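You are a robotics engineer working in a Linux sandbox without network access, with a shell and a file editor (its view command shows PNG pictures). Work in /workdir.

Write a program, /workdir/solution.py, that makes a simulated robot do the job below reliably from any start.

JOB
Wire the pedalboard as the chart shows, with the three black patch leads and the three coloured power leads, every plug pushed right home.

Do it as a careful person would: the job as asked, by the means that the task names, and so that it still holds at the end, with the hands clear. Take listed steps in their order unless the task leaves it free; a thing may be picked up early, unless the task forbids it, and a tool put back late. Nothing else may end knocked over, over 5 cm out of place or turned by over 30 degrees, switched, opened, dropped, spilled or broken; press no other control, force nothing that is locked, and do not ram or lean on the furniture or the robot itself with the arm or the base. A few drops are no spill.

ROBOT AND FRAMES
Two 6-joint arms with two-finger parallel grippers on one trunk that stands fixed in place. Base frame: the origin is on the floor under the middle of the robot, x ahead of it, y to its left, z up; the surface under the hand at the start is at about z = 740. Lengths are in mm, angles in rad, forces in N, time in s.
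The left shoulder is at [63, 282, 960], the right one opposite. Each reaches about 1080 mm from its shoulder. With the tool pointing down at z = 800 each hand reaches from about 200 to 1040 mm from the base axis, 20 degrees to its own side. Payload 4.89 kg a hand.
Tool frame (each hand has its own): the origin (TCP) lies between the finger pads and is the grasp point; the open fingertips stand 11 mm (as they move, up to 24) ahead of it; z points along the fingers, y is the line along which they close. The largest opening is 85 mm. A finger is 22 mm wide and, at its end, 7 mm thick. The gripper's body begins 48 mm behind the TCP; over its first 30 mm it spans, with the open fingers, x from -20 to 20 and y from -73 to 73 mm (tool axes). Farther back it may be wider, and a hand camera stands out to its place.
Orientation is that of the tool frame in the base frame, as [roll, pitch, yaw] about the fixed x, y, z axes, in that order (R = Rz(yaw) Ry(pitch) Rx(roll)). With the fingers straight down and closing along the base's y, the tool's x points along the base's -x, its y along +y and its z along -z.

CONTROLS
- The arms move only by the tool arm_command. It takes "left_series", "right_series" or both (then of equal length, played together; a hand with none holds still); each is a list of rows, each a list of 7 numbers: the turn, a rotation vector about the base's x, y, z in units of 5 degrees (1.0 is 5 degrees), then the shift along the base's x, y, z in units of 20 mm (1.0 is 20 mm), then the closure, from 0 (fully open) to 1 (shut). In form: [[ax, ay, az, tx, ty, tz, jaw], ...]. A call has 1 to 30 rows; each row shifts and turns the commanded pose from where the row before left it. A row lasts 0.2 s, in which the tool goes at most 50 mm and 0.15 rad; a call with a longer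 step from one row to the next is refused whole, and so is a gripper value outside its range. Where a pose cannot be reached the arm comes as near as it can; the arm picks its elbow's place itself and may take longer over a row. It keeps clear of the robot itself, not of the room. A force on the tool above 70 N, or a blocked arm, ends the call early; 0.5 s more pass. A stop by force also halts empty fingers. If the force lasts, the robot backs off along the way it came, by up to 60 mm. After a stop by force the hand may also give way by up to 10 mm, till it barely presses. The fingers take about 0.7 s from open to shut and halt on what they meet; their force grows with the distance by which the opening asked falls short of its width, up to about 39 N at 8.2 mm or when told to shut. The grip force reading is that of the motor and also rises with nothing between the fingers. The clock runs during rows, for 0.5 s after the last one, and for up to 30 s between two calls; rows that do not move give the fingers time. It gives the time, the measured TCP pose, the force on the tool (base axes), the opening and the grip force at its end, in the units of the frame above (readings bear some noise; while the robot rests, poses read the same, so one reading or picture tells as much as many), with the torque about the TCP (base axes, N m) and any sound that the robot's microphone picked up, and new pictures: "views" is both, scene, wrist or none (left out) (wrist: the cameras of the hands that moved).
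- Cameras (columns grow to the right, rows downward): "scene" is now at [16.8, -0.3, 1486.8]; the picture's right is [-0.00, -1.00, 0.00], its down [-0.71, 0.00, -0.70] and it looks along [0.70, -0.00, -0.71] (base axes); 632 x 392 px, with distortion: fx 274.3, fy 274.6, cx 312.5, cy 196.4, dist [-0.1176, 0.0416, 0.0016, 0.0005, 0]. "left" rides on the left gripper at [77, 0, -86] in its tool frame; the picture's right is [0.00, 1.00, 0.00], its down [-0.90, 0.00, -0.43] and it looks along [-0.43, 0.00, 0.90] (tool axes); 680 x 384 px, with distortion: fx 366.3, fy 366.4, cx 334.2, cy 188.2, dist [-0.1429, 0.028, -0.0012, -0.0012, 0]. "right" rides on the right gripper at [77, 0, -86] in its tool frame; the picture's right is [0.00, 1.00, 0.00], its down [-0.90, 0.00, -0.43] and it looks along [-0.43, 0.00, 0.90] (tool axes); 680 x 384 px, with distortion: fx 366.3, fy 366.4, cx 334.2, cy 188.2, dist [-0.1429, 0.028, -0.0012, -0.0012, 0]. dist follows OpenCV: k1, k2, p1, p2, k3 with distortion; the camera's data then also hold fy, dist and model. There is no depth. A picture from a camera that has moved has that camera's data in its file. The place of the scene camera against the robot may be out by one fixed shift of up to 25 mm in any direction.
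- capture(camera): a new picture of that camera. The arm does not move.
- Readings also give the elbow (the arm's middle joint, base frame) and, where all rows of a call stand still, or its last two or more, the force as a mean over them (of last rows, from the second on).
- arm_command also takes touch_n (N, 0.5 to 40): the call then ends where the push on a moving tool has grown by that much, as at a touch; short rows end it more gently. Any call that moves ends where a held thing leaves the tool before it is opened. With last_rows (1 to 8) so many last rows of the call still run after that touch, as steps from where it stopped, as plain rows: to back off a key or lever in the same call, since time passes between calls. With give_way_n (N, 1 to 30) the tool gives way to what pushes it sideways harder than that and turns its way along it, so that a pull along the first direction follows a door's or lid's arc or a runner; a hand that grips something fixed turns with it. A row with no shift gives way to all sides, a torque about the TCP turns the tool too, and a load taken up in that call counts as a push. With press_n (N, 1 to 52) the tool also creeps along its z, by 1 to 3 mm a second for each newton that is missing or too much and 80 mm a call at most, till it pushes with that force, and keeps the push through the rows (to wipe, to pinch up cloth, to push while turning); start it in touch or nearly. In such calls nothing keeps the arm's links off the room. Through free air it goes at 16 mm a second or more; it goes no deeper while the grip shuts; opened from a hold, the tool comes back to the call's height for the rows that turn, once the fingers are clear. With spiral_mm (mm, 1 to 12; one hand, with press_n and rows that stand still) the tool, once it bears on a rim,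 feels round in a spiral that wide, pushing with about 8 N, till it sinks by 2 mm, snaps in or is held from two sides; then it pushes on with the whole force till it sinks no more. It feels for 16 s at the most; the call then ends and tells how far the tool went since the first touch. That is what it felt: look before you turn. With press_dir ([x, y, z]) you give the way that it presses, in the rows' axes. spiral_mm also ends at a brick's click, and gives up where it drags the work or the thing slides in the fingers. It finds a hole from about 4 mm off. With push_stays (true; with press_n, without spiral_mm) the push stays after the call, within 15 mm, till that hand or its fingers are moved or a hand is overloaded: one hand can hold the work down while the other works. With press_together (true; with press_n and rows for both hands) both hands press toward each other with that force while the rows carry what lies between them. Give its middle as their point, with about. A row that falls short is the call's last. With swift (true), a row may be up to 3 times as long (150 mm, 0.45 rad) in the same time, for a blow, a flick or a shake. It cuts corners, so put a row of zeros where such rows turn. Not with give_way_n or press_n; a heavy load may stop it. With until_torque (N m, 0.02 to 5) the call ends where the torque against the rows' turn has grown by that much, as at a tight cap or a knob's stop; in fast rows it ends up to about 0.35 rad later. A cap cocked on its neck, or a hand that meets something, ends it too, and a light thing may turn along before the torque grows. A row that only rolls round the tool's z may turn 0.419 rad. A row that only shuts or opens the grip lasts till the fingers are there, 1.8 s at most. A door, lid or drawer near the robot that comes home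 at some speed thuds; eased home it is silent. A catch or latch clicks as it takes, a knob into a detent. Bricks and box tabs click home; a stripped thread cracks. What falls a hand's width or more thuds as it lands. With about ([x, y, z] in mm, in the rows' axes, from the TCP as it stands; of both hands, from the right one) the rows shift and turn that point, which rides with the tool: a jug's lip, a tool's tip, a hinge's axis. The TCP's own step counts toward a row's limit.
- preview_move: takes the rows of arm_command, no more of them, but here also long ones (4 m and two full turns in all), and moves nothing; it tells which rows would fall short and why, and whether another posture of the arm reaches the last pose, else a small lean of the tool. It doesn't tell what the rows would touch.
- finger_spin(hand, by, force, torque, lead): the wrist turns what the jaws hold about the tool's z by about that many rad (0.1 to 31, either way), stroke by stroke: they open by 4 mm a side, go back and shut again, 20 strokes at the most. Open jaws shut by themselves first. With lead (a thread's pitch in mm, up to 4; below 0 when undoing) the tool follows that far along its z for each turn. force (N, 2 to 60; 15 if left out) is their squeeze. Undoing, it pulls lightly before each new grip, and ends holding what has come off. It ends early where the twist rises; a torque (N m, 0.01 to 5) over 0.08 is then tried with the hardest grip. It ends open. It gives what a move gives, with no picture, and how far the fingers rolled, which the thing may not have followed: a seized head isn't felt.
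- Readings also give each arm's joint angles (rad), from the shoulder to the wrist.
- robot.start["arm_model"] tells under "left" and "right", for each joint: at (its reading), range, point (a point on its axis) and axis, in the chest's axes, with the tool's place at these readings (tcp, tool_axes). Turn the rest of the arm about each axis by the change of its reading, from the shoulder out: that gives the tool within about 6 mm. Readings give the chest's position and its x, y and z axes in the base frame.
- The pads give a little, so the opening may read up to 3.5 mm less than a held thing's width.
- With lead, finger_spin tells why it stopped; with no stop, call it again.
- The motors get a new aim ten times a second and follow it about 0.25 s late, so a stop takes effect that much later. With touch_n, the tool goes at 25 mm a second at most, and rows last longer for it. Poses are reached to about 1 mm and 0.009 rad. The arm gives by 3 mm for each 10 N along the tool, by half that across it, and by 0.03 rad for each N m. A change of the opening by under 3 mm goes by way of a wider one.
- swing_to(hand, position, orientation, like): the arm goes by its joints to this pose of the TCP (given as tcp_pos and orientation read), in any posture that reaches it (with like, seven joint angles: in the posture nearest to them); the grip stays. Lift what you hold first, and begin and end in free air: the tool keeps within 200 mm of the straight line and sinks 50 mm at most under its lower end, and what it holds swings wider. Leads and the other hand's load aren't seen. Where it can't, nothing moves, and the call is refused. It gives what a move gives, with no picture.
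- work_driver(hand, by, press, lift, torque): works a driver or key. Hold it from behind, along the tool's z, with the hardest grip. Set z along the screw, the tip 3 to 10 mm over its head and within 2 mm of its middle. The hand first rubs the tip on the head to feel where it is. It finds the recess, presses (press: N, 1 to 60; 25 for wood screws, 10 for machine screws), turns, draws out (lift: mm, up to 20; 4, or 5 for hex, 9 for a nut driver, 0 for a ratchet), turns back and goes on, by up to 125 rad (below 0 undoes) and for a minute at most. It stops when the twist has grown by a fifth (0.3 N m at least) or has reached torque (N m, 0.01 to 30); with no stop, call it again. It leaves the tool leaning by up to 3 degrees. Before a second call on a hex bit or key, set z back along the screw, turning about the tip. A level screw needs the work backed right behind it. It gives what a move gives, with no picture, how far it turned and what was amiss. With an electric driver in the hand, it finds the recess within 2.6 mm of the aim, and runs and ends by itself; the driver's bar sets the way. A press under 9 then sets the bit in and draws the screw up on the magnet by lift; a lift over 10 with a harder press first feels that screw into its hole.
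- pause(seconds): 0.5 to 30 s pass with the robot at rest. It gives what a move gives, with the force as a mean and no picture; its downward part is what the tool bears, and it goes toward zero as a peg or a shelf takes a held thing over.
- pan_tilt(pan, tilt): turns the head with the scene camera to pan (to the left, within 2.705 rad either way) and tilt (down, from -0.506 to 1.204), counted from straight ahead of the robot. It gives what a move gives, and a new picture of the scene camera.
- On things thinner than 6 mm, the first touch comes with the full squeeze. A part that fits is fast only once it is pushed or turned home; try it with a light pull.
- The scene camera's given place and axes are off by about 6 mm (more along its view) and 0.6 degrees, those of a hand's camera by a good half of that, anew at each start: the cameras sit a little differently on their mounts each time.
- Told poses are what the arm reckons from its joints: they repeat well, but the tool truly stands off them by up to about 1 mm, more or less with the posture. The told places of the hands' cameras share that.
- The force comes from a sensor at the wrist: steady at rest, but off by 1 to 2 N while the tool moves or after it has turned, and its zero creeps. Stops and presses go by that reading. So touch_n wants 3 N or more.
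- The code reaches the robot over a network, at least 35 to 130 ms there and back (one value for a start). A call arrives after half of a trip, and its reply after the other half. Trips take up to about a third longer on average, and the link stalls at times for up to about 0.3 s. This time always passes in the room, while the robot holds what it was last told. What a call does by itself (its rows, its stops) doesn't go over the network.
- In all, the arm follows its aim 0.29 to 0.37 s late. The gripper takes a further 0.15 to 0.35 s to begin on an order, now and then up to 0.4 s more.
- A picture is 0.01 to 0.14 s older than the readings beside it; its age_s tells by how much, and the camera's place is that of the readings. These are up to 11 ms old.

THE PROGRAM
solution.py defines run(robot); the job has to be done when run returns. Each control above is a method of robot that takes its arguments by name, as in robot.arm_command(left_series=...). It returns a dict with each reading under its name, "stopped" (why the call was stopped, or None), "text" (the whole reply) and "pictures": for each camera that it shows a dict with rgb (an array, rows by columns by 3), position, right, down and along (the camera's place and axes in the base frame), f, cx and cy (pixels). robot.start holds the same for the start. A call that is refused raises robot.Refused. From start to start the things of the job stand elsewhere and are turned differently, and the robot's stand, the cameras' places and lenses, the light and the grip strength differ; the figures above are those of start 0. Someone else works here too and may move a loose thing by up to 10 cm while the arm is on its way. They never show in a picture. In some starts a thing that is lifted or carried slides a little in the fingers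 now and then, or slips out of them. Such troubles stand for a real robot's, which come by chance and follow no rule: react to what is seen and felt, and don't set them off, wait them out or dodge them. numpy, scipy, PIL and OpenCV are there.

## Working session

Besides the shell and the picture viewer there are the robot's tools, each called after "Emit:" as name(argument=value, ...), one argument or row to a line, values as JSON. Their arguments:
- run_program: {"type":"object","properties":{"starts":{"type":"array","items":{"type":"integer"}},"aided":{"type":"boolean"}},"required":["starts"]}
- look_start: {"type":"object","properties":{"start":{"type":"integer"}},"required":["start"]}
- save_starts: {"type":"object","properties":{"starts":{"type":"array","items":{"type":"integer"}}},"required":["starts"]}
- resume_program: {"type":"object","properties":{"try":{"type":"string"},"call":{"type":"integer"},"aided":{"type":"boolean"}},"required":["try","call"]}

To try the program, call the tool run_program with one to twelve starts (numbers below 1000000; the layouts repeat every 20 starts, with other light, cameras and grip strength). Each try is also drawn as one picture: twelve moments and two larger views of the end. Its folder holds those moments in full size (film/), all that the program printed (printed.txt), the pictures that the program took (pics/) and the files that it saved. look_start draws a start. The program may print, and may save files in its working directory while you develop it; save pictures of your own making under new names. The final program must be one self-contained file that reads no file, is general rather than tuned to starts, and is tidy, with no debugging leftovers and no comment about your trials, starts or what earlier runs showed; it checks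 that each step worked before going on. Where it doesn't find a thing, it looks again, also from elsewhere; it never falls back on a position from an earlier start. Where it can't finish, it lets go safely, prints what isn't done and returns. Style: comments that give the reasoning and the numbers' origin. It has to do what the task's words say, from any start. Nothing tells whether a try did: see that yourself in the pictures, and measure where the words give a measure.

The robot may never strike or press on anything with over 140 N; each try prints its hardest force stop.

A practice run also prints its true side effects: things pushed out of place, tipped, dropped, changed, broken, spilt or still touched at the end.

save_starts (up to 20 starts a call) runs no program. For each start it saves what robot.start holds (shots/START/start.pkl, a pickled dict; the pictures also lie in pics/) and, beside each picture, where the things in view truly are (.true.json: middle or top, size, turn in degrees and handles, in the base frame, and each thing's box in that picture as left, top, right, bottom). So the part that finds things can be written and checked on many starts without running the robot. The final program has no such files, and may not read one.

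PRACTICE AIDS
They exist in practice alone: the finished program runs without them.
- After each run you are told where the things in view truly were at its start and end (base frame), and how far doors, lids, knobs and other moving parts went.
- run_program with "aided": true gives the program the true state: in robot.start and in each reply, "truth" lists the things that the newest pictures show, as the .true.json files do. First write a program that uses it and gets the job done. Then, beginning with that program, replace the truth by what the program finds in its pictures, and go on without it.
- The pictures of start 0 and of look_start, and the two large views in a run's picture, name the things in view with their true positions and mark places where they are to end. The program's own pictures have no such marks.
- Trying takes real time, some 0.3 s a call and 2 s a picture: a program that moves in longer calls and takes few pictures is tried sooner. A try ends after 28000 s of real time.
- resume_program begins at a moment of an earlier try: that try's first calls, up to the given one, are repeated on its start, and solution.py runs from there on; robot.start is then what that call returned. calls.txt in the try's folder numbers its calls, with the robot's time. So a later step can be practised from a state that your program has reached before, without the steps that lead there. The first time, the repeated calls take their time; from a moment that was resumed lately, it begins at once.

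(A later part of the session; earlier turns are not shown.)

```bash
cd /workdir && ls runs | tail -15 && wc -l src/*.py && cat src/g_job.py
```

```text
019_start74
019_start75
019_start78
020_start80
020_start81
020_start83
020_start85
020_start86
020_start87
020_start88
020_start92
020_start93
020_start96
020_start97
020_start99
   65 src/a_head.py
  168 src/b_geom.py
  114 src/c_board.py
  252 src/d_table.py
  147 src/e_hand.py
   99 src/f_plug.py
  636 src/g_job.py
   15 src/z_run.py
 1496 total


# ---------------------------------------------------------------- the job

CARRY = 60.0            # fingertips over the table: clears the plugs that are in, which reach 50
CLEAR = KNOB_TOP + 7.0
LANE = -190.0           # leads are led along this x, outside the patch loops, which reach -160
NEAREST = 320.0         # in the base's x: any nearer, the arm meets the robot's body
STANDOFF = 7.0          # from pin to socket: the hole then shows just beyond the pin's tip
TUG = 7.0               # well over what dragging a lead takes, well under what moves the board
ATTEMPTS = 12           # for a first plug, its fetching and freeing included; half for a second
# A parked hand is above the other arm's wrist, and no nearer to the room than it starts.
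PARKED = {"left": pose_of([450, 330, 1200], 0.0), "right": pose_of([450, -400, 1200], 0.0)}
HIGH_Y = {"left": (-200, 320), "right": (-400, 130)}    # a raised hand keeps off the parked one


class Wiring:
    def __init__(self, robot):
        self.robot = robot
        self.left, self.right = Hand(robot, "left"), Hand(robot, "right")
        self.hand = self.right
        self.board, self.located = None, False
        self.table_z = TABLE_Z
        self.table = None                                       # the latest TableMap
        self.tried = []                                         # where this lead was reached for
        self.plugged = {}                                       # socket: kind of its lead
        self.tall = {side: np.zeros((0, 3)) for side in PARKED}     # points under tall things

    def above(self, x, y, height=CARRY, yaw=None):
        """The upright pose with the fingertips at this place in the board's frame."""
        x, y, z = self.board.world([x, y, height + FINGERTIP])
        return pose_of([max(x, NEAREST), y, z], self.board.yaw if yaw is None else yaw)

    def raised(self, height=CARRY):
        """The present pose, with the fingertips at least that high."""
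        pose = self.hand.aim.copy()
        pose[2] = max(pose[2], self.table_z + height + FINGERTIP)
        return pose

    def idle(self):
        return self.left if self.hand is self.right else self.right

    def park(self):
        self.hand.move(self.raised(CLEAR), PARKED[self.hand.side])

    def use(self, hand):
        """Work with this hand from now on, the other one being out of its way."""
        if hand is not self.hand:
            self.park()
            self.hand = hand
        if not (hand.calibrated and self.located):
            self.locate_board()

    # ------------------------------------------------------------ getting to know the place

    def glimpse_board(self):
        """The board's rough place from the head camera, which looks round if need be."""
        pan, tilt = self.robot.start["head pan, tilt"]
        for aside, lower in ((0, 0), (0.3, 0.1), (-0.3, 0.1), (0, -0.2)):
            reply = self.robot.pan_tilt(pan=pan + aside, tilt=tilt + lower)
            board = find_board(View(reply["pictures"]["scene"]))
            if board:
                return board
        raise Setback("the pedalboard isn't in sight")

    def locate_board(self):
        """Find the board's exact place; a hand's first call also calibrates its camera."""
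        hand = self.hand
        self.located = False
        self.park()
        rough = self.glimpse_board()
        hand.opening = 20.0
        board = find_board(hand.look(viewing_pose(rough.world([110, 70, 60]), 400, rough.yaw,
                                                  20 * DEG)))
        if board is None:
            raise Setback("the hand camera doesn't find the pedalboard")
        self.board = board
        free = [name for name in SOCKET_Y if name not in self.plugged]
        if hand.calibrated:
            views = [(0.7 * SOCKET_Y[name], 0, 40) for name in (free[0], free[-1])]
        else:
            # Turns about two axes tell a shift of the camera from a shift of the board.
            views = [(100, 0, 45), (40, 45, 35), (0, 0, 8), (-20, -45, 35), (-100, 0, 45)]
            self.feel_table()
        board.origin[2] = self.table_z
        pictures, mount = [], hand.mount
        for y, yaw, lean in views:
            pose = viewing_pose(board.world([0, y, SOCKET_HEIGHT + 15]), 190,
                                board.yaw + yaw * DEG, lean * DEG)
            pictures.append(hand.look(pose).picture)
            fitted = fit_sockets(pictures, free, board, mount, not hand.calibrated)
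            if fitted is None:
                raise Setback("the views of the sockets don't agree")
            board, mount = fitted
        self.board, self.located, hand.mount, hand.calibrated = board, True, mount, True

    def feel_table(self):
        hand = self.hand
        self.survey([(LANE, 0)])
        spot = self.clear_spot(self.board.world([LANE, 0, 0]))
        hand.opening = 20.0
        hand.move(self.above(*spot, CLEAR), self.above(*spot, 25))
        if not hand.move(self.above(*spot, -20), speed=8, touch=4):
            raise Setback("the fingers don't meet the table")
        self.table_z = hand.position[2] - FINGERTIP
        hand.move(self.raised(130))

    def overlook(self, target, distance):
        """A view down on target, with the camera as nearly over it as the arm's reach allows."""
        hand = self.hand
        for lean in np.arange(-12, 30, 4) * DEG:
            pose = viewing_pose(target, distance, 0.0, lean)
            pose[1] = np.clip(pose[1], *HIGH_Y[hand.side])
            if hand.reaches(pose):
                break
        if hand.aim[2] < self.raised(CLEAR)[2] - 5:
            hand.move(self.raised(CLEAR))
        hand.opening = FULL_OPENING
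        return hand.look(pose)

    def survey(self, spots):
        """Map the table round these spots (x, y in the board's frame), at 1 mm a pixel."""
        targets = self.board.world([[x, y, 0] for x, y in spots])
        # The fingers hide the picture's far third, so the camera is aimed beyond each spot.
        views = [self.overlook(target + [70, 0, 0], 370) for target in targets]
        hiding = [box([BOARD_FRONT, BOARD_BACK], [-BOARD_HALF_WIDTH, BOARD_HALF_WIDTH],
                      [0, PEDAL_FOOT]),
                  box([0, PEDAL_DEPTH + 4], [-224, 224], [PEDAL_FOOT, PEDAL_TOP + 2])]
        hiding += [box([-kind.body - 4, 0], [-8, 8], [-8, 8]) + [0, SOCKET_Y[name], SOCKET_HEIGHT]
                   for name, kind in self.plugged.items()]
        corners = np.vstack([targets - [220, 400, 0], targets + [220, 400, 0]])
        self.table = TableMap(views, corners, self.table_z, list(map(self.board.world, hiding)))

    def survey_at(self, y, attempt):
        """Map the table before the board or, farther out, beside it. Attempts differ a little."""
        ahead, aside = 35 * (attempt % 3), 50 * (attempt % 2)
        if abs(y) < 250:
            self.use(self.hand)
            self.survey([(x - ahead, y - np.sign(y) * aside) for x in (-230, -60)])
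            return
        self.use(self.left if y > 0 else self.right)
        self.survey([(x + ahead, 330 - aside if y > 0 else aside - 380) for x in (-190, 10, 210)])
        # A chart leans back over its foot, which is 190 mm deep and may be hidden.
        cards = self.table.points[::6, ::6][self.table.card[::6, ::6]]
        tall = [cards + back * heading(self.board.yaw) for back in (0, 60, 120, 180)]
        if y > 0:
            tall.append(self.table.wall(self.board))
        tall = np.vstack(tall)
        x, y, _ = self.board.local(tall).T
        self.tall[self.hand.side] = tall[(x > BOARD_BACK) | (abs(y) > 450)]

    def line_of(self, plug):
        """The cable of a plug on the table, from the plug on."""
        return self.table.trace(plug.tail(), plug.frame.yaw + np.pi, plug.kind.colour,
                                plug.kind.cable)

    def outlet(self, anchor):
        """Where the map shows the cable leaving the plug that is in this socket."""
        sleeve = self.plugged[anchor].body + SLEEVE
        return self.table.shown(self.board.world([-sleeve, SOCKET_Y[anchor], SOCKET_HEIGHT]))

    def mates(self, plugs, anchor):
        """Of these black plugs, which look alike, the anchored lead's; none if in doubt."""
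        outlet, near = self.outlet(anchor), []
        for plug in plugs:
            # Where its cable ends: at the outlet, or at another loose plug?
            ends = [outlet] + [other.tail() for other in plugs if other is not plug]
            misses = np.linalg.norm(self.line_of(plug)[-8:, None] - ends, axis=2).min(0)
            DBG('mate', self.board.local(plug.tail())[:2], np.linalg.norm(plug.tail() - outlet).round(), misses)
            if (np.linalg.norm(plug.tail() - outlet) < PATCH.cable + 10
                    and (misses.argmin() == 0 or misses.min() > 25)):
                near.append((misses[0], plug))
        # A loop that stands up can't be followed, but then no other plug may be within reach.
        near.sort(key=lambda option: option[0])
        return [plug for miss, plug in near[:1] if miss < 30 or len(near) == 1]

    def seek(self, kind, anchor, places, attempt):
        """The plugs that would do, from the first of these places (y) that has any."""
        loose = sum(2 for lead, *_ in WIRING if lead is kind) - [*self.plugged.values()].count(kind)
        # A plain plug scores over 0.8. A half-hidden one scores no better than crossing cables do,
        # so such a match counts only now and then.
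        least = 0.0 if attempt % 3 == 2 else 0.7
        for index, place in enumerate(places):
            if any(abs(place - earlier) < 50 for earlier in places[:index]):
                continue
            self.survey_at(place, attempt)
            plugs = [plug for plug in self.table.plugs(kind)
                     if plug.score > least and not self.behind(plug.frame.origin)]
            plugs = self.mates(plugs, anchor) if anchor and kind is PATCH else plugs[:loose]
            if plugs:
                return plugs
        return []

    def behind(self, point):
        """Whether a point of the map is behind the board's front, where pedals and chart show."""
        x, y, _ = self.board.local(point)
        return x > 15 and abs(y) < BOARD_HALF_WIDTH - 10

    def beside(self, point):
        x, y, _ = self.board.local(point)
        return x > -60 and abs(y) > 200

    # ------------------------------------------------------------ picking up

    def has_room(self, hand, pose):
        """Whether the arm reaches this pose and keeps off the board, the charts and the wall."""
        axes = axes_of(pose)
        if not (hand.reaches(pose) and hand.reaches(shifted(pose, CLEAR * UP))
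                and hand.outward * pose[1] > -250):
            return False
        # The nearly shut gripper's outline: height over the fingertips, half length, half width.
        sizes = [(0, 11, 17), (5, 11, 24), (28, 14, 30), (36, 14, 44), (55, 20, 58), (72, 20, 66)]
        outline = [box([-x, 0, x], np.linspace(-y, y, 9), [FINGERTIP - z]) for z, x, y in sizes]
        outline.append(box([-25, 25], [-25, 25], [25]) + CAMERA_AT)
        x, y, z = self.board.local(np.vstack(outline) @ axes.T + pose[:3]).T
        hits = ((x > BOARD_FRONT - 4) & (x < BOARD_BACK + 4) & (z < KNOB_TOP + 4)
                & (abs(y) < np.where(z < PEDAL_FOOT + 4, BOARD_HALF_WIDTH + 4, 228)))
        for name, kind in self.plugged.items():
            hits |= ((abs(x) < kind.body + SLEEVE + 6) & (abs(y - SOCKET_Y[name]) < 12)
                     & (z < SOCKET_HEIGHT + 13))
        # The gripper's body, the camera and the forearm's end, each with its radius and 10 mm more.
        parts = [(pose[:3] - 60 * axes[:, 2], 78), (pose[:3] + axes @ CAMERA_AT, 50),
                 (hand.wrist(pose)[0], 72)]
        tall = np.vstack(list(self.tall.values()))[:, :2]
        return not hits.any() and all((np.linalg.norm(tall - middle[:2], axis=1) > radius).all()
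                                      for middle, radius in parts)

    def grip_pose(self, hand, point, yaws, tilts):
        """The least tilted pose that has room, with the fingertips round point, or None."""
        for tilt in tilts:
            for yaw in yaws:
                for toward in (yaw + np.pi / 2, yaw - np.pi / 2):
                    pose = pose_of(point, yaw, tilt * DEG, toward)
                    pose = shifted(pose, -(FINGERTIP - MAP_HEIGHT) * axes_of(pose)[:, 2])
                    if self.has_room(hand, pose):
                        return pose
        return None

    def plug_pose(self, hand, plug):
        frame = plug.by_body().frame
        yaw = wrapped(frame.yaw)
        # The wrist lacks 20 degrees of a full turn; shutting fingers turn a plug that little.
        yaws = [yaw + whole + slack * DEG for slack in (0, -6, 6, -11, 11)
                for whole in (0, -2 * np.pi * np.sign(yaw)) if not slack or abs(yaw) > 2]
        return self.grip_pose(hand, frame.origin, yaws, (0, 3, 6, 9))

    def crowding(self, site):
        """What is in the fingers' way: a cable counts up to 100, a plug 200, a failed grip 130."""
        failed = sum(np.linalg.norm(site.frame.origin - point) < 12 for point in self.tried)
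        return self.table.footing(site)[0] + 130 * failed

    def winding(self, plug, side):
        """How far the plug's cable must swing to trail to that side, with the plug at the board.

        Over half a turn leaves a loop in it, which can drag the lead's other plug along.
        """
        steps = np.diff(self.line_of(plug), axis=0)
        yaws = np.unwrap(np.arctan2(steps[:, 1], steps[:, 0]))
        bend = yaws[len(yaws) // 2:].mean() - yaws[0]
        return abs(wrapped(plug.frame.yaw - self.board.yaw) + bend + side * np.pi / 2)

    def choose(self, hand, plugs, side):
        """The plug that is best to grip and to lead away from that side; None if none has room."""
        options = []
        for plug in plugs:
            pose, crowding = self.plug_pose(hand, plug), self.crowding(plug.by_body())
            DBG('option', self.board.local(plug.frame.origin)[:2], round(wrapped(plug.frame.yaw - self.board.yaw) / DEG), round(plug.score, 2), round(crowding), None if pose is None else round(np.linalg.norm(pose[4:]) / DEG), 'wind', round(self.winding(plug, side) / DEG))
            if pose is not None and crowding < 130:
                way = np.linalg.norm(self.board.local(plug.frame.origin) - [LANE, 0, 0])
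                doubt = max(0, 0.9 - plug.score)
                cost = way + 6 * crowding + 15 * tilt_of(pose) + 120 * self.winding(plug, side)
                options.append((cost + 3000 * doubt, plug))
< truncated lines 298-371 >
...f.above(*spot, yaw=yaw), speed=25, touch=TUG):
            self.located = False        # a tug may have moved the board
        height = hand.aim[2] - FINGERTIP - self.table_z
        hand.move(*(shifted(hand.aim, min(0, rest - height) * UP) for rest in (15, 1.5)),
                  speed=[25, 10], touch=4)
        if self.board.local(hand.position)[0] < -70:
            hand.grip(hand.width + 25)  # so wide that a sleeve can't stay wedged between the pads
        self.let_go()

    def lead_to(self, anchor, y):
        """Lay the held plug down in the lane, pin first, so that its cable doesn't lie under it."""
        outward = np.sign(y) or -self.hand.outward
        self.set_down(anchor, self.board.world([LANE - 20, y, 0]),
                      yaw=self.board.yaw + outward * 70 * DEG)

    def let_go(self):
        if self.hand.opening == 0:
            self.hand.grip(max(self.hand.width + 5, 15))
        self.hand.move(self.raised(CLEAR), speed=100)

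    def draw_out(self, kind, socket, anchor, plugs, lines):
        """Draw a plug that can't be gripped onto bare table, by its pin or its cable's line."""
        hand = self.hand

        def pose_at(frame):
            yaw = wrapped(2 * frame.yaw) / 2
            either_way = yaw, yaw - np.pi * np.sign(yaw)
            return self.grip_pose(hand, frame.origin, either_way, (0, 4, 8, 14))

        sites = [(plug.by_pin(), plug) for plug in plugs] + [
            (site, None) for line in lines for site in self.table.cable_sites(line, kind.colour)]
        options = []
        for site, plug in sites:
            pose = pose_at(site.frame)
            if pose is not None:
                # A long pin is the surest hold, then the cable near its plug, then a short pin.
                doubt = PATCH.pin - kind.pin if plug else site.beyond / 2
                options.append((self.crowding(site) + doubt + tilt_of(pose) ** 2 / 2, site, plug))
        if not options:
            raise Setback(f"no part of the {kind.colour} lead is within reach")
        _, site, plug = min(options, key=lambda option: option[0])
        DBG('draw', 'PIN' if plug else 'CABLE', site.beyond, round(self.crowding(site)))
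        self.tried.append(site.frame.origin)
        hand.opening = 20.0
        near = self.close_look(pose_at(site.frame))
        site = near.plug_again(plug).by_pin() if plug else near.cable_again(site, kind.colour)
        left, right = near.footing(site)[1]
        hand.opening = left + right
        self.pinch(pose_at(site.frame.moved(0, (left - right) / 2)))
        handy = self.board.world([LANE, SOCKET_Y[socket] + 60 * kind.side, 0])
        self.set_down(anchor, handy if anchor else None, site.beyond, hand.aim[3])

    # ------------------------------------------------------------ plugging in

    def facing(self, socket, hold, gap):
        """The pose that has the held plug on the socket's axis, its body that far off the face."""
        pose = pose_of(self.board.world([-gap, SOCKET_Y[socket], SOCKET_HEIGHT]), self.board.yaw,
                       -hold[2])
        return shifted(pose, -axes_of(pose) @ on_plug(hold, 0.0))

    def sight_socket(self, view, socket):
        """Make up for a small shift of the board, from the hole as it shows between the fingers."""
        pixel = find_socket(view, self.board, socket, 7, size=5.0, least=0.7)
        if pixel is not None:
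            expected = socket_at(self.board, socket)
            shift = view.cast([pixel], expected, UP)[0] - expected
            self.board = Frame(self.board.origin + shift, self.board.yaw)
        DBG('hole', None if pixel is None else shift[:2])
        return pixel is not None

    def push(self, kind, home):
        """Push the held plug in, toward the pose home. Tells whether it went right in.

        A plug snaps some 1.7 mm short of its stop, and the board slides from about 20 N on; the
        arm gives by 1 mm for each 2.7 N, so steps of 1.6 mm reach the one and spare the other.
        """
        hand, inward = self.hand, heading(self.board.yaw)

        def lacking():
            return (home[:3] - hand.position) @ inward

        depth = -lacking()
        hand.move(shifted(home, depth * inward), speed=40)
        rest, force, since_snap = hand.force, 0.0, 0
        for stop in [5 - kind.pin, *np.arange(1.0, 16, 1.6)]:
            if stop < depth:
                continue
            before = lacking()
            most = 8 if stop < -15 else 2 * kind.drag + 3       # a long pin starts in freely
            blocked = hand.move(shifted(home, stop * inward), speed=12,
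                                touch=max(4, most - force) if stop - depth > 2 else None)
            force, depth = (rest - hand.force) @ inward, stop
            since_snap += since_snap > 0 or "snap" in hand.heard
            stands = before - lacking() < 0.5
            DBG('push', round(stop, 1), round(lacking(), 1), round(force, 1), blocked, hand.heard)
            if since_snap and not blocked and (stands or since_snap > 3):
                return True
            if blocked or force > most:
                return since_snap > 0 or lacking() < 2
        return since_snap > 0

    def release(self, kind, socket):
        """Let go of a plug that is in, and look whether it stays."""
        hand = self.hand
        hand.move(hand.measured_pose(hand.aim[3]), speed=40)    # else the bent arm springs forward
        hand.grip(2 * kind.radius + 5)                          # any wider meets the next plugs
        gap = measure_gap(hand.look(self.raised(CLEAR), speed=100), self.board, socket, kind)
        DBG('gap', gap)
        TRUE('plug', socket_at(self.board, socket), 22)
        if gap is None:
            self.plugged.pop(socket, None)
            raise Setback("the plug didn't stay in its socket")
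        self.plugged[socket] = kind

    def plug_in(self, kind, socket, anchor, hold):
        hand, off = self.hand, kind.pin + STANDOFF
        way = self.way_out(anchor)
        if anchor is None:      # outside the loops, with the rest of the lead trailing
            way.append(self.above(LANE, SOCKET_Y[socket]))
        way += [shifted(self.facing(socket, hold, off + back), (CARRY - SOCKET_HEIGHT + 6) * UP)
                for back in (30, 5)]
        if hand.move(*way, self.facing(socket, hold, off), speed=25, touch=TUG):
            self.located = False
            raise Setback("something holds the plug back from its socket")
        view = hand.look(hand.aim)
        # The pads fix the plug sideways; its height is what a slide in them leaves in doubt.
        for higher in (0, 2, -2, 4):
            TRUE('plug', hand.position, 28)
            hold = measure_hold(hand, view, kind, hold, False)
            if hand.width < kind.radius or not self.fit_to_push(kind, hold):
                hand.move(shifted(hand.aim, -25 * heading(self.board.yaw)), speed=60)
                raise Setback("the plug has slipped in the fingers")
            sighted = self.sight_socket(view, socket)
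            if self.push(kind, shifted(self.facing(socket, hold, 0), higher * UP)):
                self.release(kind, socket)
                return
            view = hand.look(shifted(self.facing(socket, hold, off), higher * UP), speed=30)
            if not sighted:
                break
        self.located = False
        raise Setback("the plug doesn't go in")

    def attempt(self, kind, socket, anchor, plugs):
        """One step toward a filled socket: plug one of plugs in, or else bring it to hand."""
        if not plugs and not anchor:
            raise Setback(f"no loose {kind.colour} plug is in sight")
        if not plugs:           # it is hidden, but its cable leads to it
            line = self.table.trace(self.outlet(anchor), self.board.yaw + np.pi, kind.colour,
                                    kind.cable)
            self.draw_out(kind, socket, anchor, [], [line[::-1]])
            return
        # From beside the board, a long lead's trailing plug would be dragged against it or under
        # the loops. So such a plug is the one to take, and of two, one is first laid out in front.
        far = [plug for plug in plugs if kind is not PATCH and self.beside(plug.frame.origin)]
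        plugs, lay_out = far or plugs, len(far) > 1
        over_socket = self.above(-kind.grip, SOCKET_Y[socket], CLEAR)
        for hand in sorted([self.hand, self.idle()], key=lambda h: not h.reaches(over_socket)):
            plug = self.choose(hand, plugs, -kind.side if lay_out else kind.side)
            if plug is not None:
                self.use(hand)
                hold = self.pick(plug)
                if lay_out:
                    self.lead_to(anchor, 400 * np.sign(self.board.local(hand.position)[1]))
                elif not hand.reaches(over_socket):
                    self.lead_to(anchor, 0)                     # for the other hand
                elif hold is None:
                    self.set_down(anchor)
                else:
                    self.plug_in(kind, socket, anchor, hold)
                return
        self.draw_out(kind, socket, anchor, plugs, [self.line_of(plug) for plug in plugs])

    def connect(self, kind, socket, other):
        """Fill a socket, with the lead that is in the other one, or else with a loose lead."""
        if socket in self.plugged:
            return True
        DBG('=====', socket)
        anchor = other if other in self.plugged else None
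        places = [330 * kind.side, 0, -330 * kind.side]
        if anchor:
            near = np.clip(SOCKET_Y[anchor] + kind.side * kind.cable / 2, -200, 200)
            places = [near, SOCKET_Y[anchor], 330 * kind.side]
        last, self.tried = [], []
        for attempt in range(ATTEMPTS // 2 if anchor else ATTEMPTS):
            try:
                self.attempt(kind, socket, anchor, self.seek(kind, anchor, last + places, attempt))
            except (Setback, self.robot.Refused) as setback:
                print(f"{socket}: {setback}")
                self.recover(anchor)
            if socket in self.plugged:
                return True
            if self.board and self.hand.position[2] < self.table_z + 2 * CLEAR:
                last = [self.board.local(self.hand.position)[1]]    # where the lead was left
        return False

    def recover(self, anchor):
        """Lay down the plug that the hand holds, if any, and lift the hand clear."""
        with suppress(Setback, self.robot.Refused):
            if self.hand.opening == 0 and self.hand.width > 7:
                self.set_down(anchor)
        with suppress(Setback, self.robot.Refused):
            self.let_go()

    # ------------------------------------------------------------ checking and mending

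    def inspect(self):
        """Look along the row of plugs. Gives those that stand out, and forgets those gone."""
        self.use(self.hand)
        gaps = {}
        for middle in (80, -120):
            view = self.overlook(self.board.world([0, middle, SOCKET_HEIGHT]), 260)
            for name, kind in self.plugged.items():
                if abs(SOCKET_Y[name] - middle) < 100:
                    gaps[name] = measure_gap(view, self.board, name, kind)
        DBG('gaps', {n: g and round(g, 1) for n, g in gaps.items()})
        gaps = {name: gap for name, gap in gaps.items() if gap is not None}
        self.plugged = {name: self.plugged[name] for name in gaps}
        if len(gaps) > 4:       # a board that has slid a little shifts them all along one line
            ys, values = np.array([[SOCKET_Y[name], gap] for name, gap in gaps.items()]).T
            line = least_squares(lambda x: values - x[0] - x[1] * ys / 200, [0, 0], loss="soft_l1",
                                 f_scale=0.2)
            gaps = dict(zip(gaps, line.fun))
        return {name: gap for name, gap in gaps.items() if gap > 1.0}

    def regrip(self, socket, gap):
        """Grip a plug that stands that far out of its socket. Gives its hold."""
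        kind = self.plugged[socket]
        hold = np.array([kind.grip, FINGERTIP - kind.radius, 0.0])
        over = self.above(-gap - kind.grip, SOCKET_Y[socket], CLEAR)
        self.use(self.hand if self.hand.reaches(over) else self.idle())
        hand = self.hand
        hand.opening = 2 * kind.radius + 5
        hand.move(shifted(over, 30 * UP))
        hand.look(shifted(over, (CARRY - CLEAR) * UP))
        if hand.move(self.facing(socket, hold, gap), speed=10, touch=4):
            raise Setback("the fingers don't get round the plug")
        hand.grip(0.0)
        return hold

    def push_again(self, socket, gap):
        kind, hold = self.plugged[socket], self.regrip(socket, gap)
        self.push(kind, self.facing(socket, hold, 0))
        self.release(kind, socket)

    def unplug(self, socket):
        """Pull a plug out and draw its lead from under the loops, so that it can be laid anew."""
        DBG('=====', 'unplug')
        kind, hold = self.plugged[socket], self.regrip(socket, 0.0)
        hand, self.located = self.hand, False       # the pull may move the board
        hand.move(self.facing(socket, hold, kind.pin + 25), speed=12)
        if hand.width < 1.5 * kind.radius:
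            raise Setback("the plug doesn't come out")
        del self.plugged[socket]
        hand.move(self.raised(), self.above(LANE - 50, SOCKET_Y[socket]), speed=25, touch=TUG)
        self.set_down(None, self.board.world([LANE - 50, 200 * kind.side, 0]))

    def mend(self, step, socket, *arguments):
        """Do a step on a plug that is in its socket, and let go of the plug if the step fails."""
        try:
            step(socket, *arguments)
        except (Setback, self.robot.Refused) as setback:
            print(f"{socket}: {setback}")
            self.let_go()

    def lay(self, kind, pair):
        """Fill both sockets of a lead. If its second plug can't be had, it is begun anew once."""
        for anew in (False, True):
            for socket in pair:
                if anew and socket in self.plugged:
                    self.mend(self.unplug, socket)
            if self.connect(kind, *pair) and self.connect(kind, *pair[::-1]):
                return True
        return False

    def wire(self):
        """Do the job, check it and mend what the check shows. Gives the sockets not done."""
        for _ in range(3):
            stuck = None
            for kind, *pair in WIRING:
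                # A half-plugged lead's loose plug must not pass for another lead's.
                if kind is not stuck and not self.lay(kind, pair):
                    stuck = kind
            DBG('=====', 'inspect')
            proud = self.inspect()
            undone = [name for _, *pair in WIRING for name in pair
                      if name in proud or name not in self.plugged]
            if not undone:
                break
            for socket, gap in proud.items():
                self.mend(self.push_again, socket, gap)
        return undone
```

```bash
cd /workdir && python dev/brief.py '020_*' | sed 's/ h\[[^]]*\] [-0-9.]*//g; s/hole \[[^]]*\] //g; s/something keeps the fingers from closing round the plug/KEEP/g' | cut -c1-900
```

```text
## 020_start80
CHORUS 9V: v74 CABLE 12.0 0 v75 [pinch 0.4 w2.3] v79 [pinch 0.3 w9.9] v80 v81 hole None push(3 lack -0.9 F10.9) v82 gap-0.4 
FUZZ 9V: v92 [pinch 0.3 w9.9] v93 v97 [pinch 0.2 w9.6] v98 v101 [pinch 1.2 w9.9] v102 v103 push(3 lack 0.7 F9.2) v104 gap0.59 
POWER FUZZ: v109 [pinch 3.8 w9.9] {KEEP} v113 CABLE 48.0 6 v114 [pinch 0.3 w2.0] v117 [pinch 0.5 w9.9] v118 v122 CABLE 12.0 28 v123 [pinch 0.3 w2.3] v128 {the plug isn't where it was seen} v130 CABLE 12.0 6 v131 [pinch 0.3 w2.3] 
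unplug: v132 <pop> 
inspect: v150 -0.2 0.0 0.1 2.9 0.6 0.9 0.0 0.3 0.5 0.1 0.1 0.3 v151 push(10 lack -8.7 F22.1 NOSNAP) v152 gap4.40 
inspect: v154 -1.3 -1.9 -1.8 0.2 -1.5 -1.6 -0.2 -0.5 -0.5 0.1 0.1 0.2 v155 push(10 lack -8.7 F22.5 NOSNAP) v156 gap0.60 
inspect: v158 -3.1 -3.5 -4.2 -3.1 -3.6 -4.7 -1.2 -1.8 -2.2 -0.8 -0.3 -0.0 v159 push(10 lack -8.0 F20.7 NOSNAP) v160 gap-2.7 {FUZZ OUT} 
> 489 t=1462.2 r=2734 arm r  F 13.1 12.2 16.2 18.6 16.9 13.4 13.5 8.8 10.9 13.7 9.2 15.0 12.3 22.1 22.5 20.7
## 020_start81
ECHO 9V: v57 [pinch 3.7 w10.1] {KEEP} v61 [pinch 1.9 w10.1] {KEEP} v64 CABLE 12.0 2 v65 [pinch 0.2 w2.3] v69 [pinch 0.4 w9.5] v70 v71 push(3 lack 3.3 F16.8 NOSNAP) v72 push(3 lack 3.6 F19.1 NOSNAP) v73 push(9 lack -5.2 F15.5) v74 gap0.19 
CHORUS 9V: v84 [pinch 1.5 w10.1] v85 v88 CABLE 96.0 0 v89 [pinch 1.0 w2.3] v93 [pinch 0.2 w9.5] v94 v95 push(4 lack 0.2 F8.8) v96 gap0.19 
inspect: v122 0.8 0.9 1.1 1.0 1.1 1.4 1.1 1.1 1.6 1.1 1.1 1.2 {All twelve plugs are home.} 
> 361 t=1082.2 r=1933 arm r  F 14.1 13.7 14.5 11.7 11.9 18.0 16.8 19.1 15.5 12.0 8.8 10.2 11.7 13.0
## 020_start83
ECHO 9V: v57 [pinch 3.1 w9.9] {KEEP} v60 CABLE 44.0 0 v61 [pinch 0.4 w2.8] v65 [pinch 3.7 w9.9] {KEEP} v69 [pinch 0.2 w9.7] v70 v71 hole None push(3 lack -0.3 F9.2) v72 gap-1.7 
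POWER ECHO: v74 CABLE 16.0 0 v75 [pinch 0.2 w2.4] v78 [pinch 0.3 w9.7] v79 v80 push(5 lack -0.7 F12.6) v81 gap0.39 
CHORUS 9V: v85 [pinch 0.2 w9.9] v86 v90 [pinch 1.5 w9.9] v91 v94 [pinch 0.4 w9.9] v95 v96 push(4 lack 0.0 F13.9) v97 gap0.39 
FUZZ 9V: v106 CABLE 12.0 0 v107 [pinch 0.1 w2.4] v110 CABLE 12.0 0 v111 [pinch 0.0 w2.4] v114 [pinch 0.4 w9.9] v115 v116 hole None push(3 lack -0.3 F9.4) v117 gap0.19 
inspect: v125 0.0 0.3 0.0 0.5 0.6 0.7 0.3 0.4 0.3 0.3 0.4 0.5 {All twelve plugs are home.} 
> 364 t=1128.0 r=2031 arm r  F 13.1 20.8 15.7 16.8 16.0 21.0 9.2 12.6 13.9 9.5 9.4 9.3
## 020_start85
POWER ECHO: v68 [pinch 0.1 w10.1] v69 v70 hole None push(4 lack -0.3 F12.1) v71 gap-0.2 
CHORUS 9V: v74 CABLE 12.0 0 v75 [pinch 0.3 w2.9] v79 [pinch 0.5 w10.1] v80 v81 push(5 lack -0.6 F14.6) v82 gap-0.6 
inspect: v108 -0.2 -0.3 -0.3 -0.4 -0.4 0.2 -0.1 -0.3 -0.0 -0.1 -0.2 0.6 {All twelve plugs are home.} 
> 315 t=963.4 r=1755 arm r n F 15.2 13.0 15.1 14.4 15.3 13.6 11.0 12.1 14.6 10.6 9.3 12.3
## 020_start86
POWER ECHO: v68 [pinch 0.2 w10.1] v69 v70 hole None push(1 lack 8.8 F0.7 BLOCK NOSNAP) v71 {the plug doesn't go in} v77 [pinch 3.7 w10.1] {KEEP} v79 CABLE 12.0 3 v80 [pinch 0.2 w2.8] v83 [pinch 3.8 w10.1] {KEEP} v85 CABLE 12.0 3 v86 [pinch 0.2 w2.4] v89 [pinch 3.6 w10.1] {KEEP} 
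unplug: v90 <pop> 
ECHO 9V: v97 {the plug isn't where it was seen} v99 CABLE 12.0 0 v100 [pinch 0.2 w2.1] v102 CABLE 20.0 6 v103 [pinch 0.3 w2.4] v106 {the plug isn't where it was seen} v108 CABLE 16.0 45 v109 [pinch 0.3 w2.8] v113 {the plug isn't where it was seen} v116 CABLE 12.0 30 v117 [pinch 0.2 w1.8] v121 {the plug isn't where it was seen} v125 [pinch 6.5 w9.1] {KEEP} v128 PIN 0.0 0 v129 [pinch 0.3 w5.6] v132 CABLE 16.0 37 v133 {the cable isn't where it was seen} v141 PIN 0.0 36 v142 [pinch 3.8 w5.6] 
POWER CHORUS: v152 [pinch 0.2 w10.1] v153 v154 hole None push(4 lack -0.1 F15.3) v155 gap-0.2 
FUZZ 9V: v159 [pinch 0.8 w10.1] v160 v164 [pinch 2.0 w10.1] {KEEP} v167 CABLE 12.0 0 v168 [pinch 0.1 w2.4] v172 [pinch 0.1 w10.1] v173 v174 hole None push(4 lack -0.6 F11.9) v175 gap0.09 
POWER FUZZ: v178 [pinch 0.4 w10.1] v179 v180 push(2 lack 6.6 F-2.4 BLOCK NOSNAP) v181 push(3 lack 0.7 F8.9) v182 gap0.39 
inspect: v184 0.5 0.6 0.8 0.9 1.1 1.5 0.4 0.5 0.5 0.5 
ECHO 9V: v188 {the plug isn't where it was seen} v190 CABLE 16.0 1 v191 [pinch 3.6 w2.1] v194 {the plug isn't where it was seen} v196 CABLE 28.0 0 v197 [pinch 0.3 w2.8] v201 [pinch 0.3 w9.4] v202 v203 push(1 lack 7.8 F-0.6 BLOCK NOSNAP) v204 push(4 lack 0.3 F12.4) v205 gap0.29 
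POWER ECHO: v209 CABLE 12.0 49 v210 {the cable isn't where it was seen} v213 [pinch 4.1 w10.1] {KEEP} v217 PIN 0.0 113 v218 {the plug isn't where it was seen} v220 PIN 0.0 240 v221 {the plug isn't where it was seen} v223 PIN 0.0 383 v224 {the plug isn't where it was seen} v226 PIN 0.0 514 v227 {the plug isn't where it was seen} 
unplug: v228 <pop> 
ECHO 9V: v235 [pinch 0.1 w9.4] v236 v237 hole None push(5 lack -2.8 F11.0) v238 gap-0.6 
POWER ECHO: v240 CABLE 12.0 100 v241 [pinch 16.1 w0.0] {the fingers shut on nothing} v243 PIN 0.0 195 v244 {the plug isn't where it was seen} v246 PIN 0.0 285 v247 [pinch 6.6 w0.3] {the fingers shut on nothing} v254 PIN 0.0 407 v255 {the plug isn't where it was seen} v262 CABLE 124.0 0 v263 [pinch 0.2 w1.8] v270 CABLE 48.0 23 v271 [pinch 2.8 w2.4] 
inspect: v273 -0.3 -0.2 -0.3 -0.6 0.1 0.3 -0.3 -0.1 0.1 0.1 -0.0 
POWER ECHO: v275 CABLE 12.0 11 v276 [pinch 3.5 w2.8] v278 PIN 0.0 97 v279 [pinch 6.4 w0.0] {the fingers shut on nothing} v281 CABLE 12.0 78 v282 [pinch 4.4 w2.4] v285 [pinch 0.2 w10.1] v286 v287 push(4 lack -0.9 F9.4) v288 gap-2.8 
inspect: v290 -0.2 -0.4 -0.1 0.0 0.1 0.4 -0.3 4.9 -0.0 0.3 0.3 0.1 v291 push(3 lack 4.2 F25.9 NOSNAP) v292 gap-0.5 {ECHO OUT} 
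> 754 t=2158.7 r=4163 arm r  F 18.9 15.3 14.7 15.7 18.6 15.9 12.5 0.7 9.8 15.3 11.9 -2.4 8.9 -0.6 12.4 11.0 9.4 25.9
## 020_start87
CHORUS IN: v36 PIN 0.0 4 v37 [pinch 0.0 w6.5] v41 [pinch 0.1 w12.8] v42 v43 push(6 lack -0.9 F20.0) v44 gap-0.1 
FUZZ OUT: v46 CABLE 88.0 0 v47 {the cable isn't where it was seen} v54 CABLE 96.0 0 v55 {the cable isn't where it was seen} v59 CABLE 68.0 0 v60 {the cable isn't where it was seen} v67 CABLE 112.0 20 v68 [pinch 9.8 w0.0] {the fingers shut on nothing} v77 CABLE 96.0 130 v78 {the cable isn't where it was seen} v82 CABLE 80.0 0 v83 {the cable isn't where it was seen} 
unplug: v84 <pop> 
ECHO 9V: v111 [pinch 0.2 w10.0] v112 v116 [pinch 0.2 w10.0] v117 v118 hole None push(3 lack -0.1 F10.1) v119 gap0.09 
POWER ECHO: v122 [pinch 0.3 w10.0] v123 v124 hole None push(4 lack -0.0 F13.8) v125 gap0.09 
CHORUS 9V: v129 [pinch 0.3 w10.0] v130 v134 [pinch 3.3 w10.0] {KEEP} v137 CABLE 40.0 1 v138 [pinch 0.5 w1.9] v142 [pinch 0.3 w10.0] v143 v146 [pinch 0.2 w10.0] v147 v148 push(3 lack 0.4 F12.3) v149 gap0.79 
FUZZ 9V: v159 [pinch 0.5 w10.0] v160 v163 CABLE 28.0 0 v164 [pinch 0.1 w2.9] v168 [pinch 0.1 w9.6] v169 v172 [pinch 0.4 w10.0] v173 v174 push(4 lack 0.2 F14.9) v175 gap0.79 
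inspect: v183 -0.3 -0.3 -0.4 -0.1 0.3 0.3 -0.1 -0.1 0.1 -0.0 0.1 0.2 {All twelve plugs are home.} 
> 468 t=1371.5 r=2286 arm r  F 19.8 15.1 15.4 14.6 20.0 15.0 14.8 10.1 13.8 12.3 10.8 14.9 14.6
## 020_start88
ECHO IN: v24 [pinch 0.2 w12.8] v25 v26 hole None push(5 lack -0.8 F17.5) v27 gap0.10 
POWER ECHO: v68 [pinch 0.4 w10.0] v69 v70 hole None push(4 lack 0.1 F12.3) v71 gap0.49 
CHORUS 9V: v75 [pinch 0.3 w10.0] v76 v80 [pinch 0.4 w9.6] v81 v82 hole None push(3 lack -0.2 F9.2) v83 gap-0.2 
FUZZ 9V: v93 [pinch 0.4 w10.0] v94 v98 [pinch 0.2 w10.0] v99 {something holds the plug back from its socket} v105 [pinch 2.5 w10.0] {KEEP} v108 [pinch 0.3 w9.6] v109 v110 hole None push(4 lack -0.6 F12.4) v111 gap0.19 
POWER FUZZ: v114 {the plug isn't where it was seen} v116 CABLE 44.0 2 v117 [pinch 0.2 w2.8] v122 PIN 0.0 1 v123 {the plug isn't where it was seen} v125 CABLE 92.0 0 v126 [pinch 0.2 w1.2] v131 CABLE 32.0 32 v132 [pinch 4.0 w3.2] v137 CABLE 40.0 0 v138 [pinch 0.3 w2.0] 
unplug: v142 <pop> 
POWER FUZZ: v155 {the plug isn't where it was seen} v157 PIN 0.0 0 v158 [pinch 6.4 w0.0] {the fingers shut on nothing} v160 CABLE 108.0 0 v161 [pinch 0.0 w2.0] v166 CABLE 20.0 57 v167 [pinch 3.6 w2.4] v170 [pinch 0.3 w9.6] v171 v172 push(2 lack 5.4 F-1.6 BLOCK NOSNAP) v173 push(4 lack 0.5 F12.2) v174 gap0.49 
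inspect: v176 0.3 0.5 0.2 0.3 0.5 1.7 0.5 0.6 0.7 0.6 0.6 0.7 v177 push(4 lack 0.3 F15.8 NOSNAP) v178 gap0.39 
inspect: v180 0.7 0.7 0.5 0.7 0.7 0.9 0.4 0.7 0.5 0.5 0.5 0.5 {All twelve plugs are home.} 
> 521 t=1597.9 r=3046 arm r  F 15.0 14.5 17.5 17.1 16.4 15.5 9.6 12.3 9.2 13.2 12.4 12.1 -1.6 12.2 15.8
## 020_start92
ECHO 9V: v57 [pinch 3.9 w9.4] {KEEP} v60 CABLE 12.0 0 v61 [pinch 0.3 w2.4] v65 [pinch 9.8 w0.0] {the fingers shut on nothing} v68 CABLE 12.0 0 v69 [pinch 0.3 w2.4] v72 [pinch 0.3 w10.1] v73 v74 push(4 lack -0.1 F9.8) v75 gap0.19 
FUZZ 9V: v102 CABLE 104.0 0 v103 [pinch 0.6 w2.8] v107 [pinch 0.3 w9.4] v108 v112 [pinch 0.3 w10.1] v113 v116 [pinch -0.2 w10.1] v117 v118 push(3 lack -0.1 F9.9) v119 gap0.29 
inspect: v127 -0.1 -0.2 -0.1 -0.1 -0.1 0.3 0.3 0.4 0.3 0.5 0.3 0.8 {All twelve plugs are home.} 
> 369 t=1119.5 r=1964 arm r  F 17.9 18.7 15.2 18.4 20.2 15.5 9.8 14.8 9.2 12.5 9.9 12.0
## 020_start93
CHORUS 9V: v75 [pinch 0.1 w10.0] v76 v80 [pinch 3.6 w9.6] {KEEP} v84 [pinch 3.4 w9.6] {KEEP} v87 CABLE 12.0 4 v88 [pinch 0.1 w2.4] v92 [pinch 0.1 w10.0] v93 v94 push(4 lack -0.2 F11.0) v95 gap-0.3 
FUZZ 9V: v105 [pinch 0.4 w10.0] v106 v110 [pinch 0.1 w10.0] v111 v112 hole None push(4 lack -0.5 F9.0) v113 gap-0.5 
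inspect: v121 -0.6 -0.5 -0.5 -0.6 -0.4 -0.2 -0.3 -0.2 -0.2 -0.3 -0.2 0.2 {All twelve plugs are home.} 
> 345 t=1088.9 r=1946 arm r  F 15.0 15.0 14.3 19.3 15.6 14.4 9.1 12.9 11.0 15.7 9.0 13.1
## 020_start96
FUZZ OUT: v47 CABLE 48.0 0 v48 [pinch 0.5 w2.9] v51 [pinch 0.0 w12.8] v52 v53 push(7 lack -3.4 F15.9) v54 gap-0.8 
CHORUS 9V: v83 [pinch 2.4 w9.9] {KEEP} v87 [pinch 3.3 w9.9] {KEEP} v90 CABLE 12.0 3 v91 [pinch 0.2 w1.9] v95 [pinch 0.0 w9.9] v96 v97 push(2 lack 6.8 F-2.5 BLOCK NOSNAP) v98 push(4 lack -0.1 F9.0) v99 gap-1.7 
FUZZ 9V: v109 [pinch 0.3 w9.9] v110 v114 [pinch 0.3 w9.9] v115 v116 hole None push(4 lack 0.1 F14.8) v117 gap0.39 
inspect: v125 -0.2 0.0 0.2 0.1 0.2 0.5 -0.1 0.4 0.4 -0.0 -0.0 0.1 {All twelve plugs are home.} 
> 361 t=1060.3 r=1949 arm r  F 14.3 18.6 15.3 15.7 14.2 15.9 9.5 9.4 -2.5 9.0 13.2 14.8 10.0
## 020_start97
ECHO 9V: v57 [pinch 3.6 w10.1] {KEEP} v60 CABLE 12.0 0 v61 [pinch 0.3 w2.3] v65 [pinch 0.2 w10.1] v66 v67 push(3 lack -0.4 F10.3) v68 gap-0.1 
inspect: v112 -0.7 -0.6 -0.6 -0.7 -0.5 -0.3 -0.3 -0.3 -0.3 -0.5 -0.3 -0.1 {All twelve plugs are home.} 
> 322 t=969.5 r=1746 arm r n F 15.1 12.1 14.1 19.6 16.5 17.3 10.3 14.0 9.0 14.3 12.5 14.5
## 020_start99
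inspect: v104 -0.1 0.2 0.2 0.2 0.7 0.8 0.1 0.1 0.2 0.1 0.3 0.5 {All twelve plugs are home.} 
> 307 t=910.9 r=1694 arm r n F 15.2 15.0 15.4 14.9 15.3 13.6 10.9 9.6 9.2 8.7 9.1 12.1
```

```bash
cd /workdir && sed -n 255,345p src/g_job.py; cat src/z_run.py
```

```text
        Over half a turn leaves a loop in it, which can drag the lead's other plug along.
        """
        steps = np.diff(self.line_of(plug), axis=0)
        yaws = np.unwrap(np.arctan2(steps[:, 1], steps[:, 0]))
        bend = yaws[len(yaws) // 2:].mean() - yaws[0]
        return abs(wrapped(plug.frame.yaw - self.board.yaw) + bend + side * np.pi / 2)

    def choose(self, hand, plugs, side):
        """The plug that is best to grip and to lead away from that side; None if none has room."""
        options = []
        for plug in plugs:
            pose, crowding = self.plug_pose(hand, plug), self.crowding(plug.by_body())
            DBG('option', self.board.local(plug.frame.origin)[:2], round(wrapped(plug.frame.yaw - self.board.yaw) / DEG), round(plug.score, 2), round(crowding), None if pose is None else round(np.linalg.norm(pose[4:]) / DEG), 'wind', round(self.winding(plug, side) / DEG))
            if pose is not None and crowding < 130:
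                way = np.linalg.norm(self.board.local(plug.frame.origin) - [LANE, 0, 0])
                doubt = max(0, 0.9 - plug.score)
                cost = way + 6 * crowding + 15 * tilt_of(pose) + 120 * self.winding(plug, side)
                options.append((cost + 3000 * doubt, plug))
        return min(options, key=lambda option: option[0])[1] if options else None

    def close_look(self, pose):
        """A map of what lies under pose, from where the fingertips just don't hide it."""
        hand = self.hand
        hover = shifted(pose, axes_of(pose) @ [-12, 0, -CLEAR])
        over = shifted(hover, np.clip(hand.aim[2] - hover[2], 0, 40) * UP)
        view = hand.look(over if hand.reaches(over) else hover, hover)
        return TableMap([view], pose[:3] + box([-90, 90], [-90, 90], [0]), self.table_z, [])

    def pinch(self, pose, **options):
        """Feel down to the table at pose and shut the fingers."""
        if pose is None:
            raise Setback("seen from near, the hand has no room there")
        hand, down = self.hand, axes_of(pose)[:, 2]
        hand.move(shifted(pose, -CARRY * down), shifted(pose, -22 * down), speed=100)
        # A stop takes 0.3 s, so the last stretch is slow.
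        hand.move(shifted(pose, -14 * down), shifted(pose, 3 * down), speed=[20, 7], touch=4)
        hand.grip(0.0, **options)
        DBG('pinch', hand.position[2] - pose[2], hand.width, hand.position - pose[:3])
        if hand.width < 0.6:            # a thin cable, hard squeezed, still reads over 1 mm
            raise Setback("the fingers shut on nothing")

    def pick(self, plug):
        """Grip the plug's body. Gives its hold, or None if that won't do to push it in."""
        hand, kind = self.hand, plug.kind
        self.tried.append(plug.by_body().frame.origin)
        hand.opening = 2 * plug.by_body().distances[0]
        pose = self.plug_pose(hand, self.close_look(self.plug_pose(hand, plug)).plug_again(plug))
        self.pinch(pose, views="wrist")
        below = (hand.position[2] - self.table_z - kind.radius) / -hand.axes[2, 2]
        # A plug whose axis is less than 3 mm up the pads springs out of them under load.
        if below > FINGERTIP - 3.2 or abs(hand.width - 2 * kind.radius) > 1.5:
            self.let_go()
            raise Setback("something keeps the fingers from closing round the plug")
        hold = measure_hold(hand, hand.view(), kind, np.array([kind.grip, below, 0.0]), True)
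        return hold if self.fit_to_push(kind, hold) else None

    @staticmethod
    def fit_to_push(kind, hold):
        """Whether the fingers, which reach 11 mm ahead, stay off the pedal with the plug home."""
        return (hold is not None and abs(hold[2]) < 14 * DEG and hold[0] < kind.body + 2
                and hold[0] > 12 + (PEDAL_TOP - SOCKET_HEIGHT) * max(0, hold[2]))

    def way_out(self, anchor):
        """Poses that lift what is held and, from beside the board, bring it round the corner."""
        x, y, _ = self.board.local(self.hand.position)
        # A loose lead is taken wide, so that the rest of it follows clear of the board too.
        corner = (-70, y) if anchor else (LANE, np.sign(y) * 330)
        beside = abs(y) > 200 and x > corner[0] + (0 if anchor else 60)
        return [self.raised()] + [self.above(*corner, yaw=self.hand.aim[3])] * int(beside)

    def clear_spot(self, near, anchor=None, beyond=0.0):
        """A bare place before the board, near that point and within an anchored lead's reach."""
        board, table = self.board, self.table
        spots = box(np.arange(-240, -90, 10), np.arange(-400, 341, 10), [0])
        cost = (np.linalg.norm((spots - board.local(near))[:, :2], axis=1)
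                + 4 * np.maximum(0, 55 - table.at(depth_in(table.taken < 0.5), board.world(spots)))
                + 6 * np.maximum(0, spots[:, 0] + 140))
        # After a short pull, a lead only springs back to how it lay.
        pull = np.linalg.norm((spots - board.local(self.hand.position))[:, :2], axis=1)
        cost += 2 * np.maximum(0, 120 - pull)
        if anchor:
            kind = self.plugged[anchor]
            span = np.linalg.norm(spots - [-kind.body - SLEEVE, SOCKET_Y[anchor], 0], axis=1)
            # The bends at both ends use up some 50 mm, and a taut cable would drag the board.
            cost += 100 * np.maximum(0, span - 0.9 * (kind.cable - beyond) + 30)
        return spots[cost.argmin(), :2]

    def set_down(self, anchor, near=None, beyond=0.0, yaw=None):
        """Carry what is held to a clear spot, or till it meets resistance, and lay it down."""
        hand, way = self.hand, self.way_out(anchor)
        spot = self.clear_spot(way[-1][:3] if near is None else near, anchor, beyond)


def run(robot):
    job = Wiring(robot)
    JOB(job)
    try:
        undone = job.wire()
    except (Setback, robot.Refused) as setback:
        print(f"Can't go on: {setback}")
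        undone = [name for _, *pair in WIRING for name in pair if name not in job.plugged]
        undone.append("the last check")
    with suppress(Setback, robot.Refused):
        job.let_go()
        job.park()
    print("Not done: " + ", ".join(undone) if undone else "All twelve plugs are home.")
```

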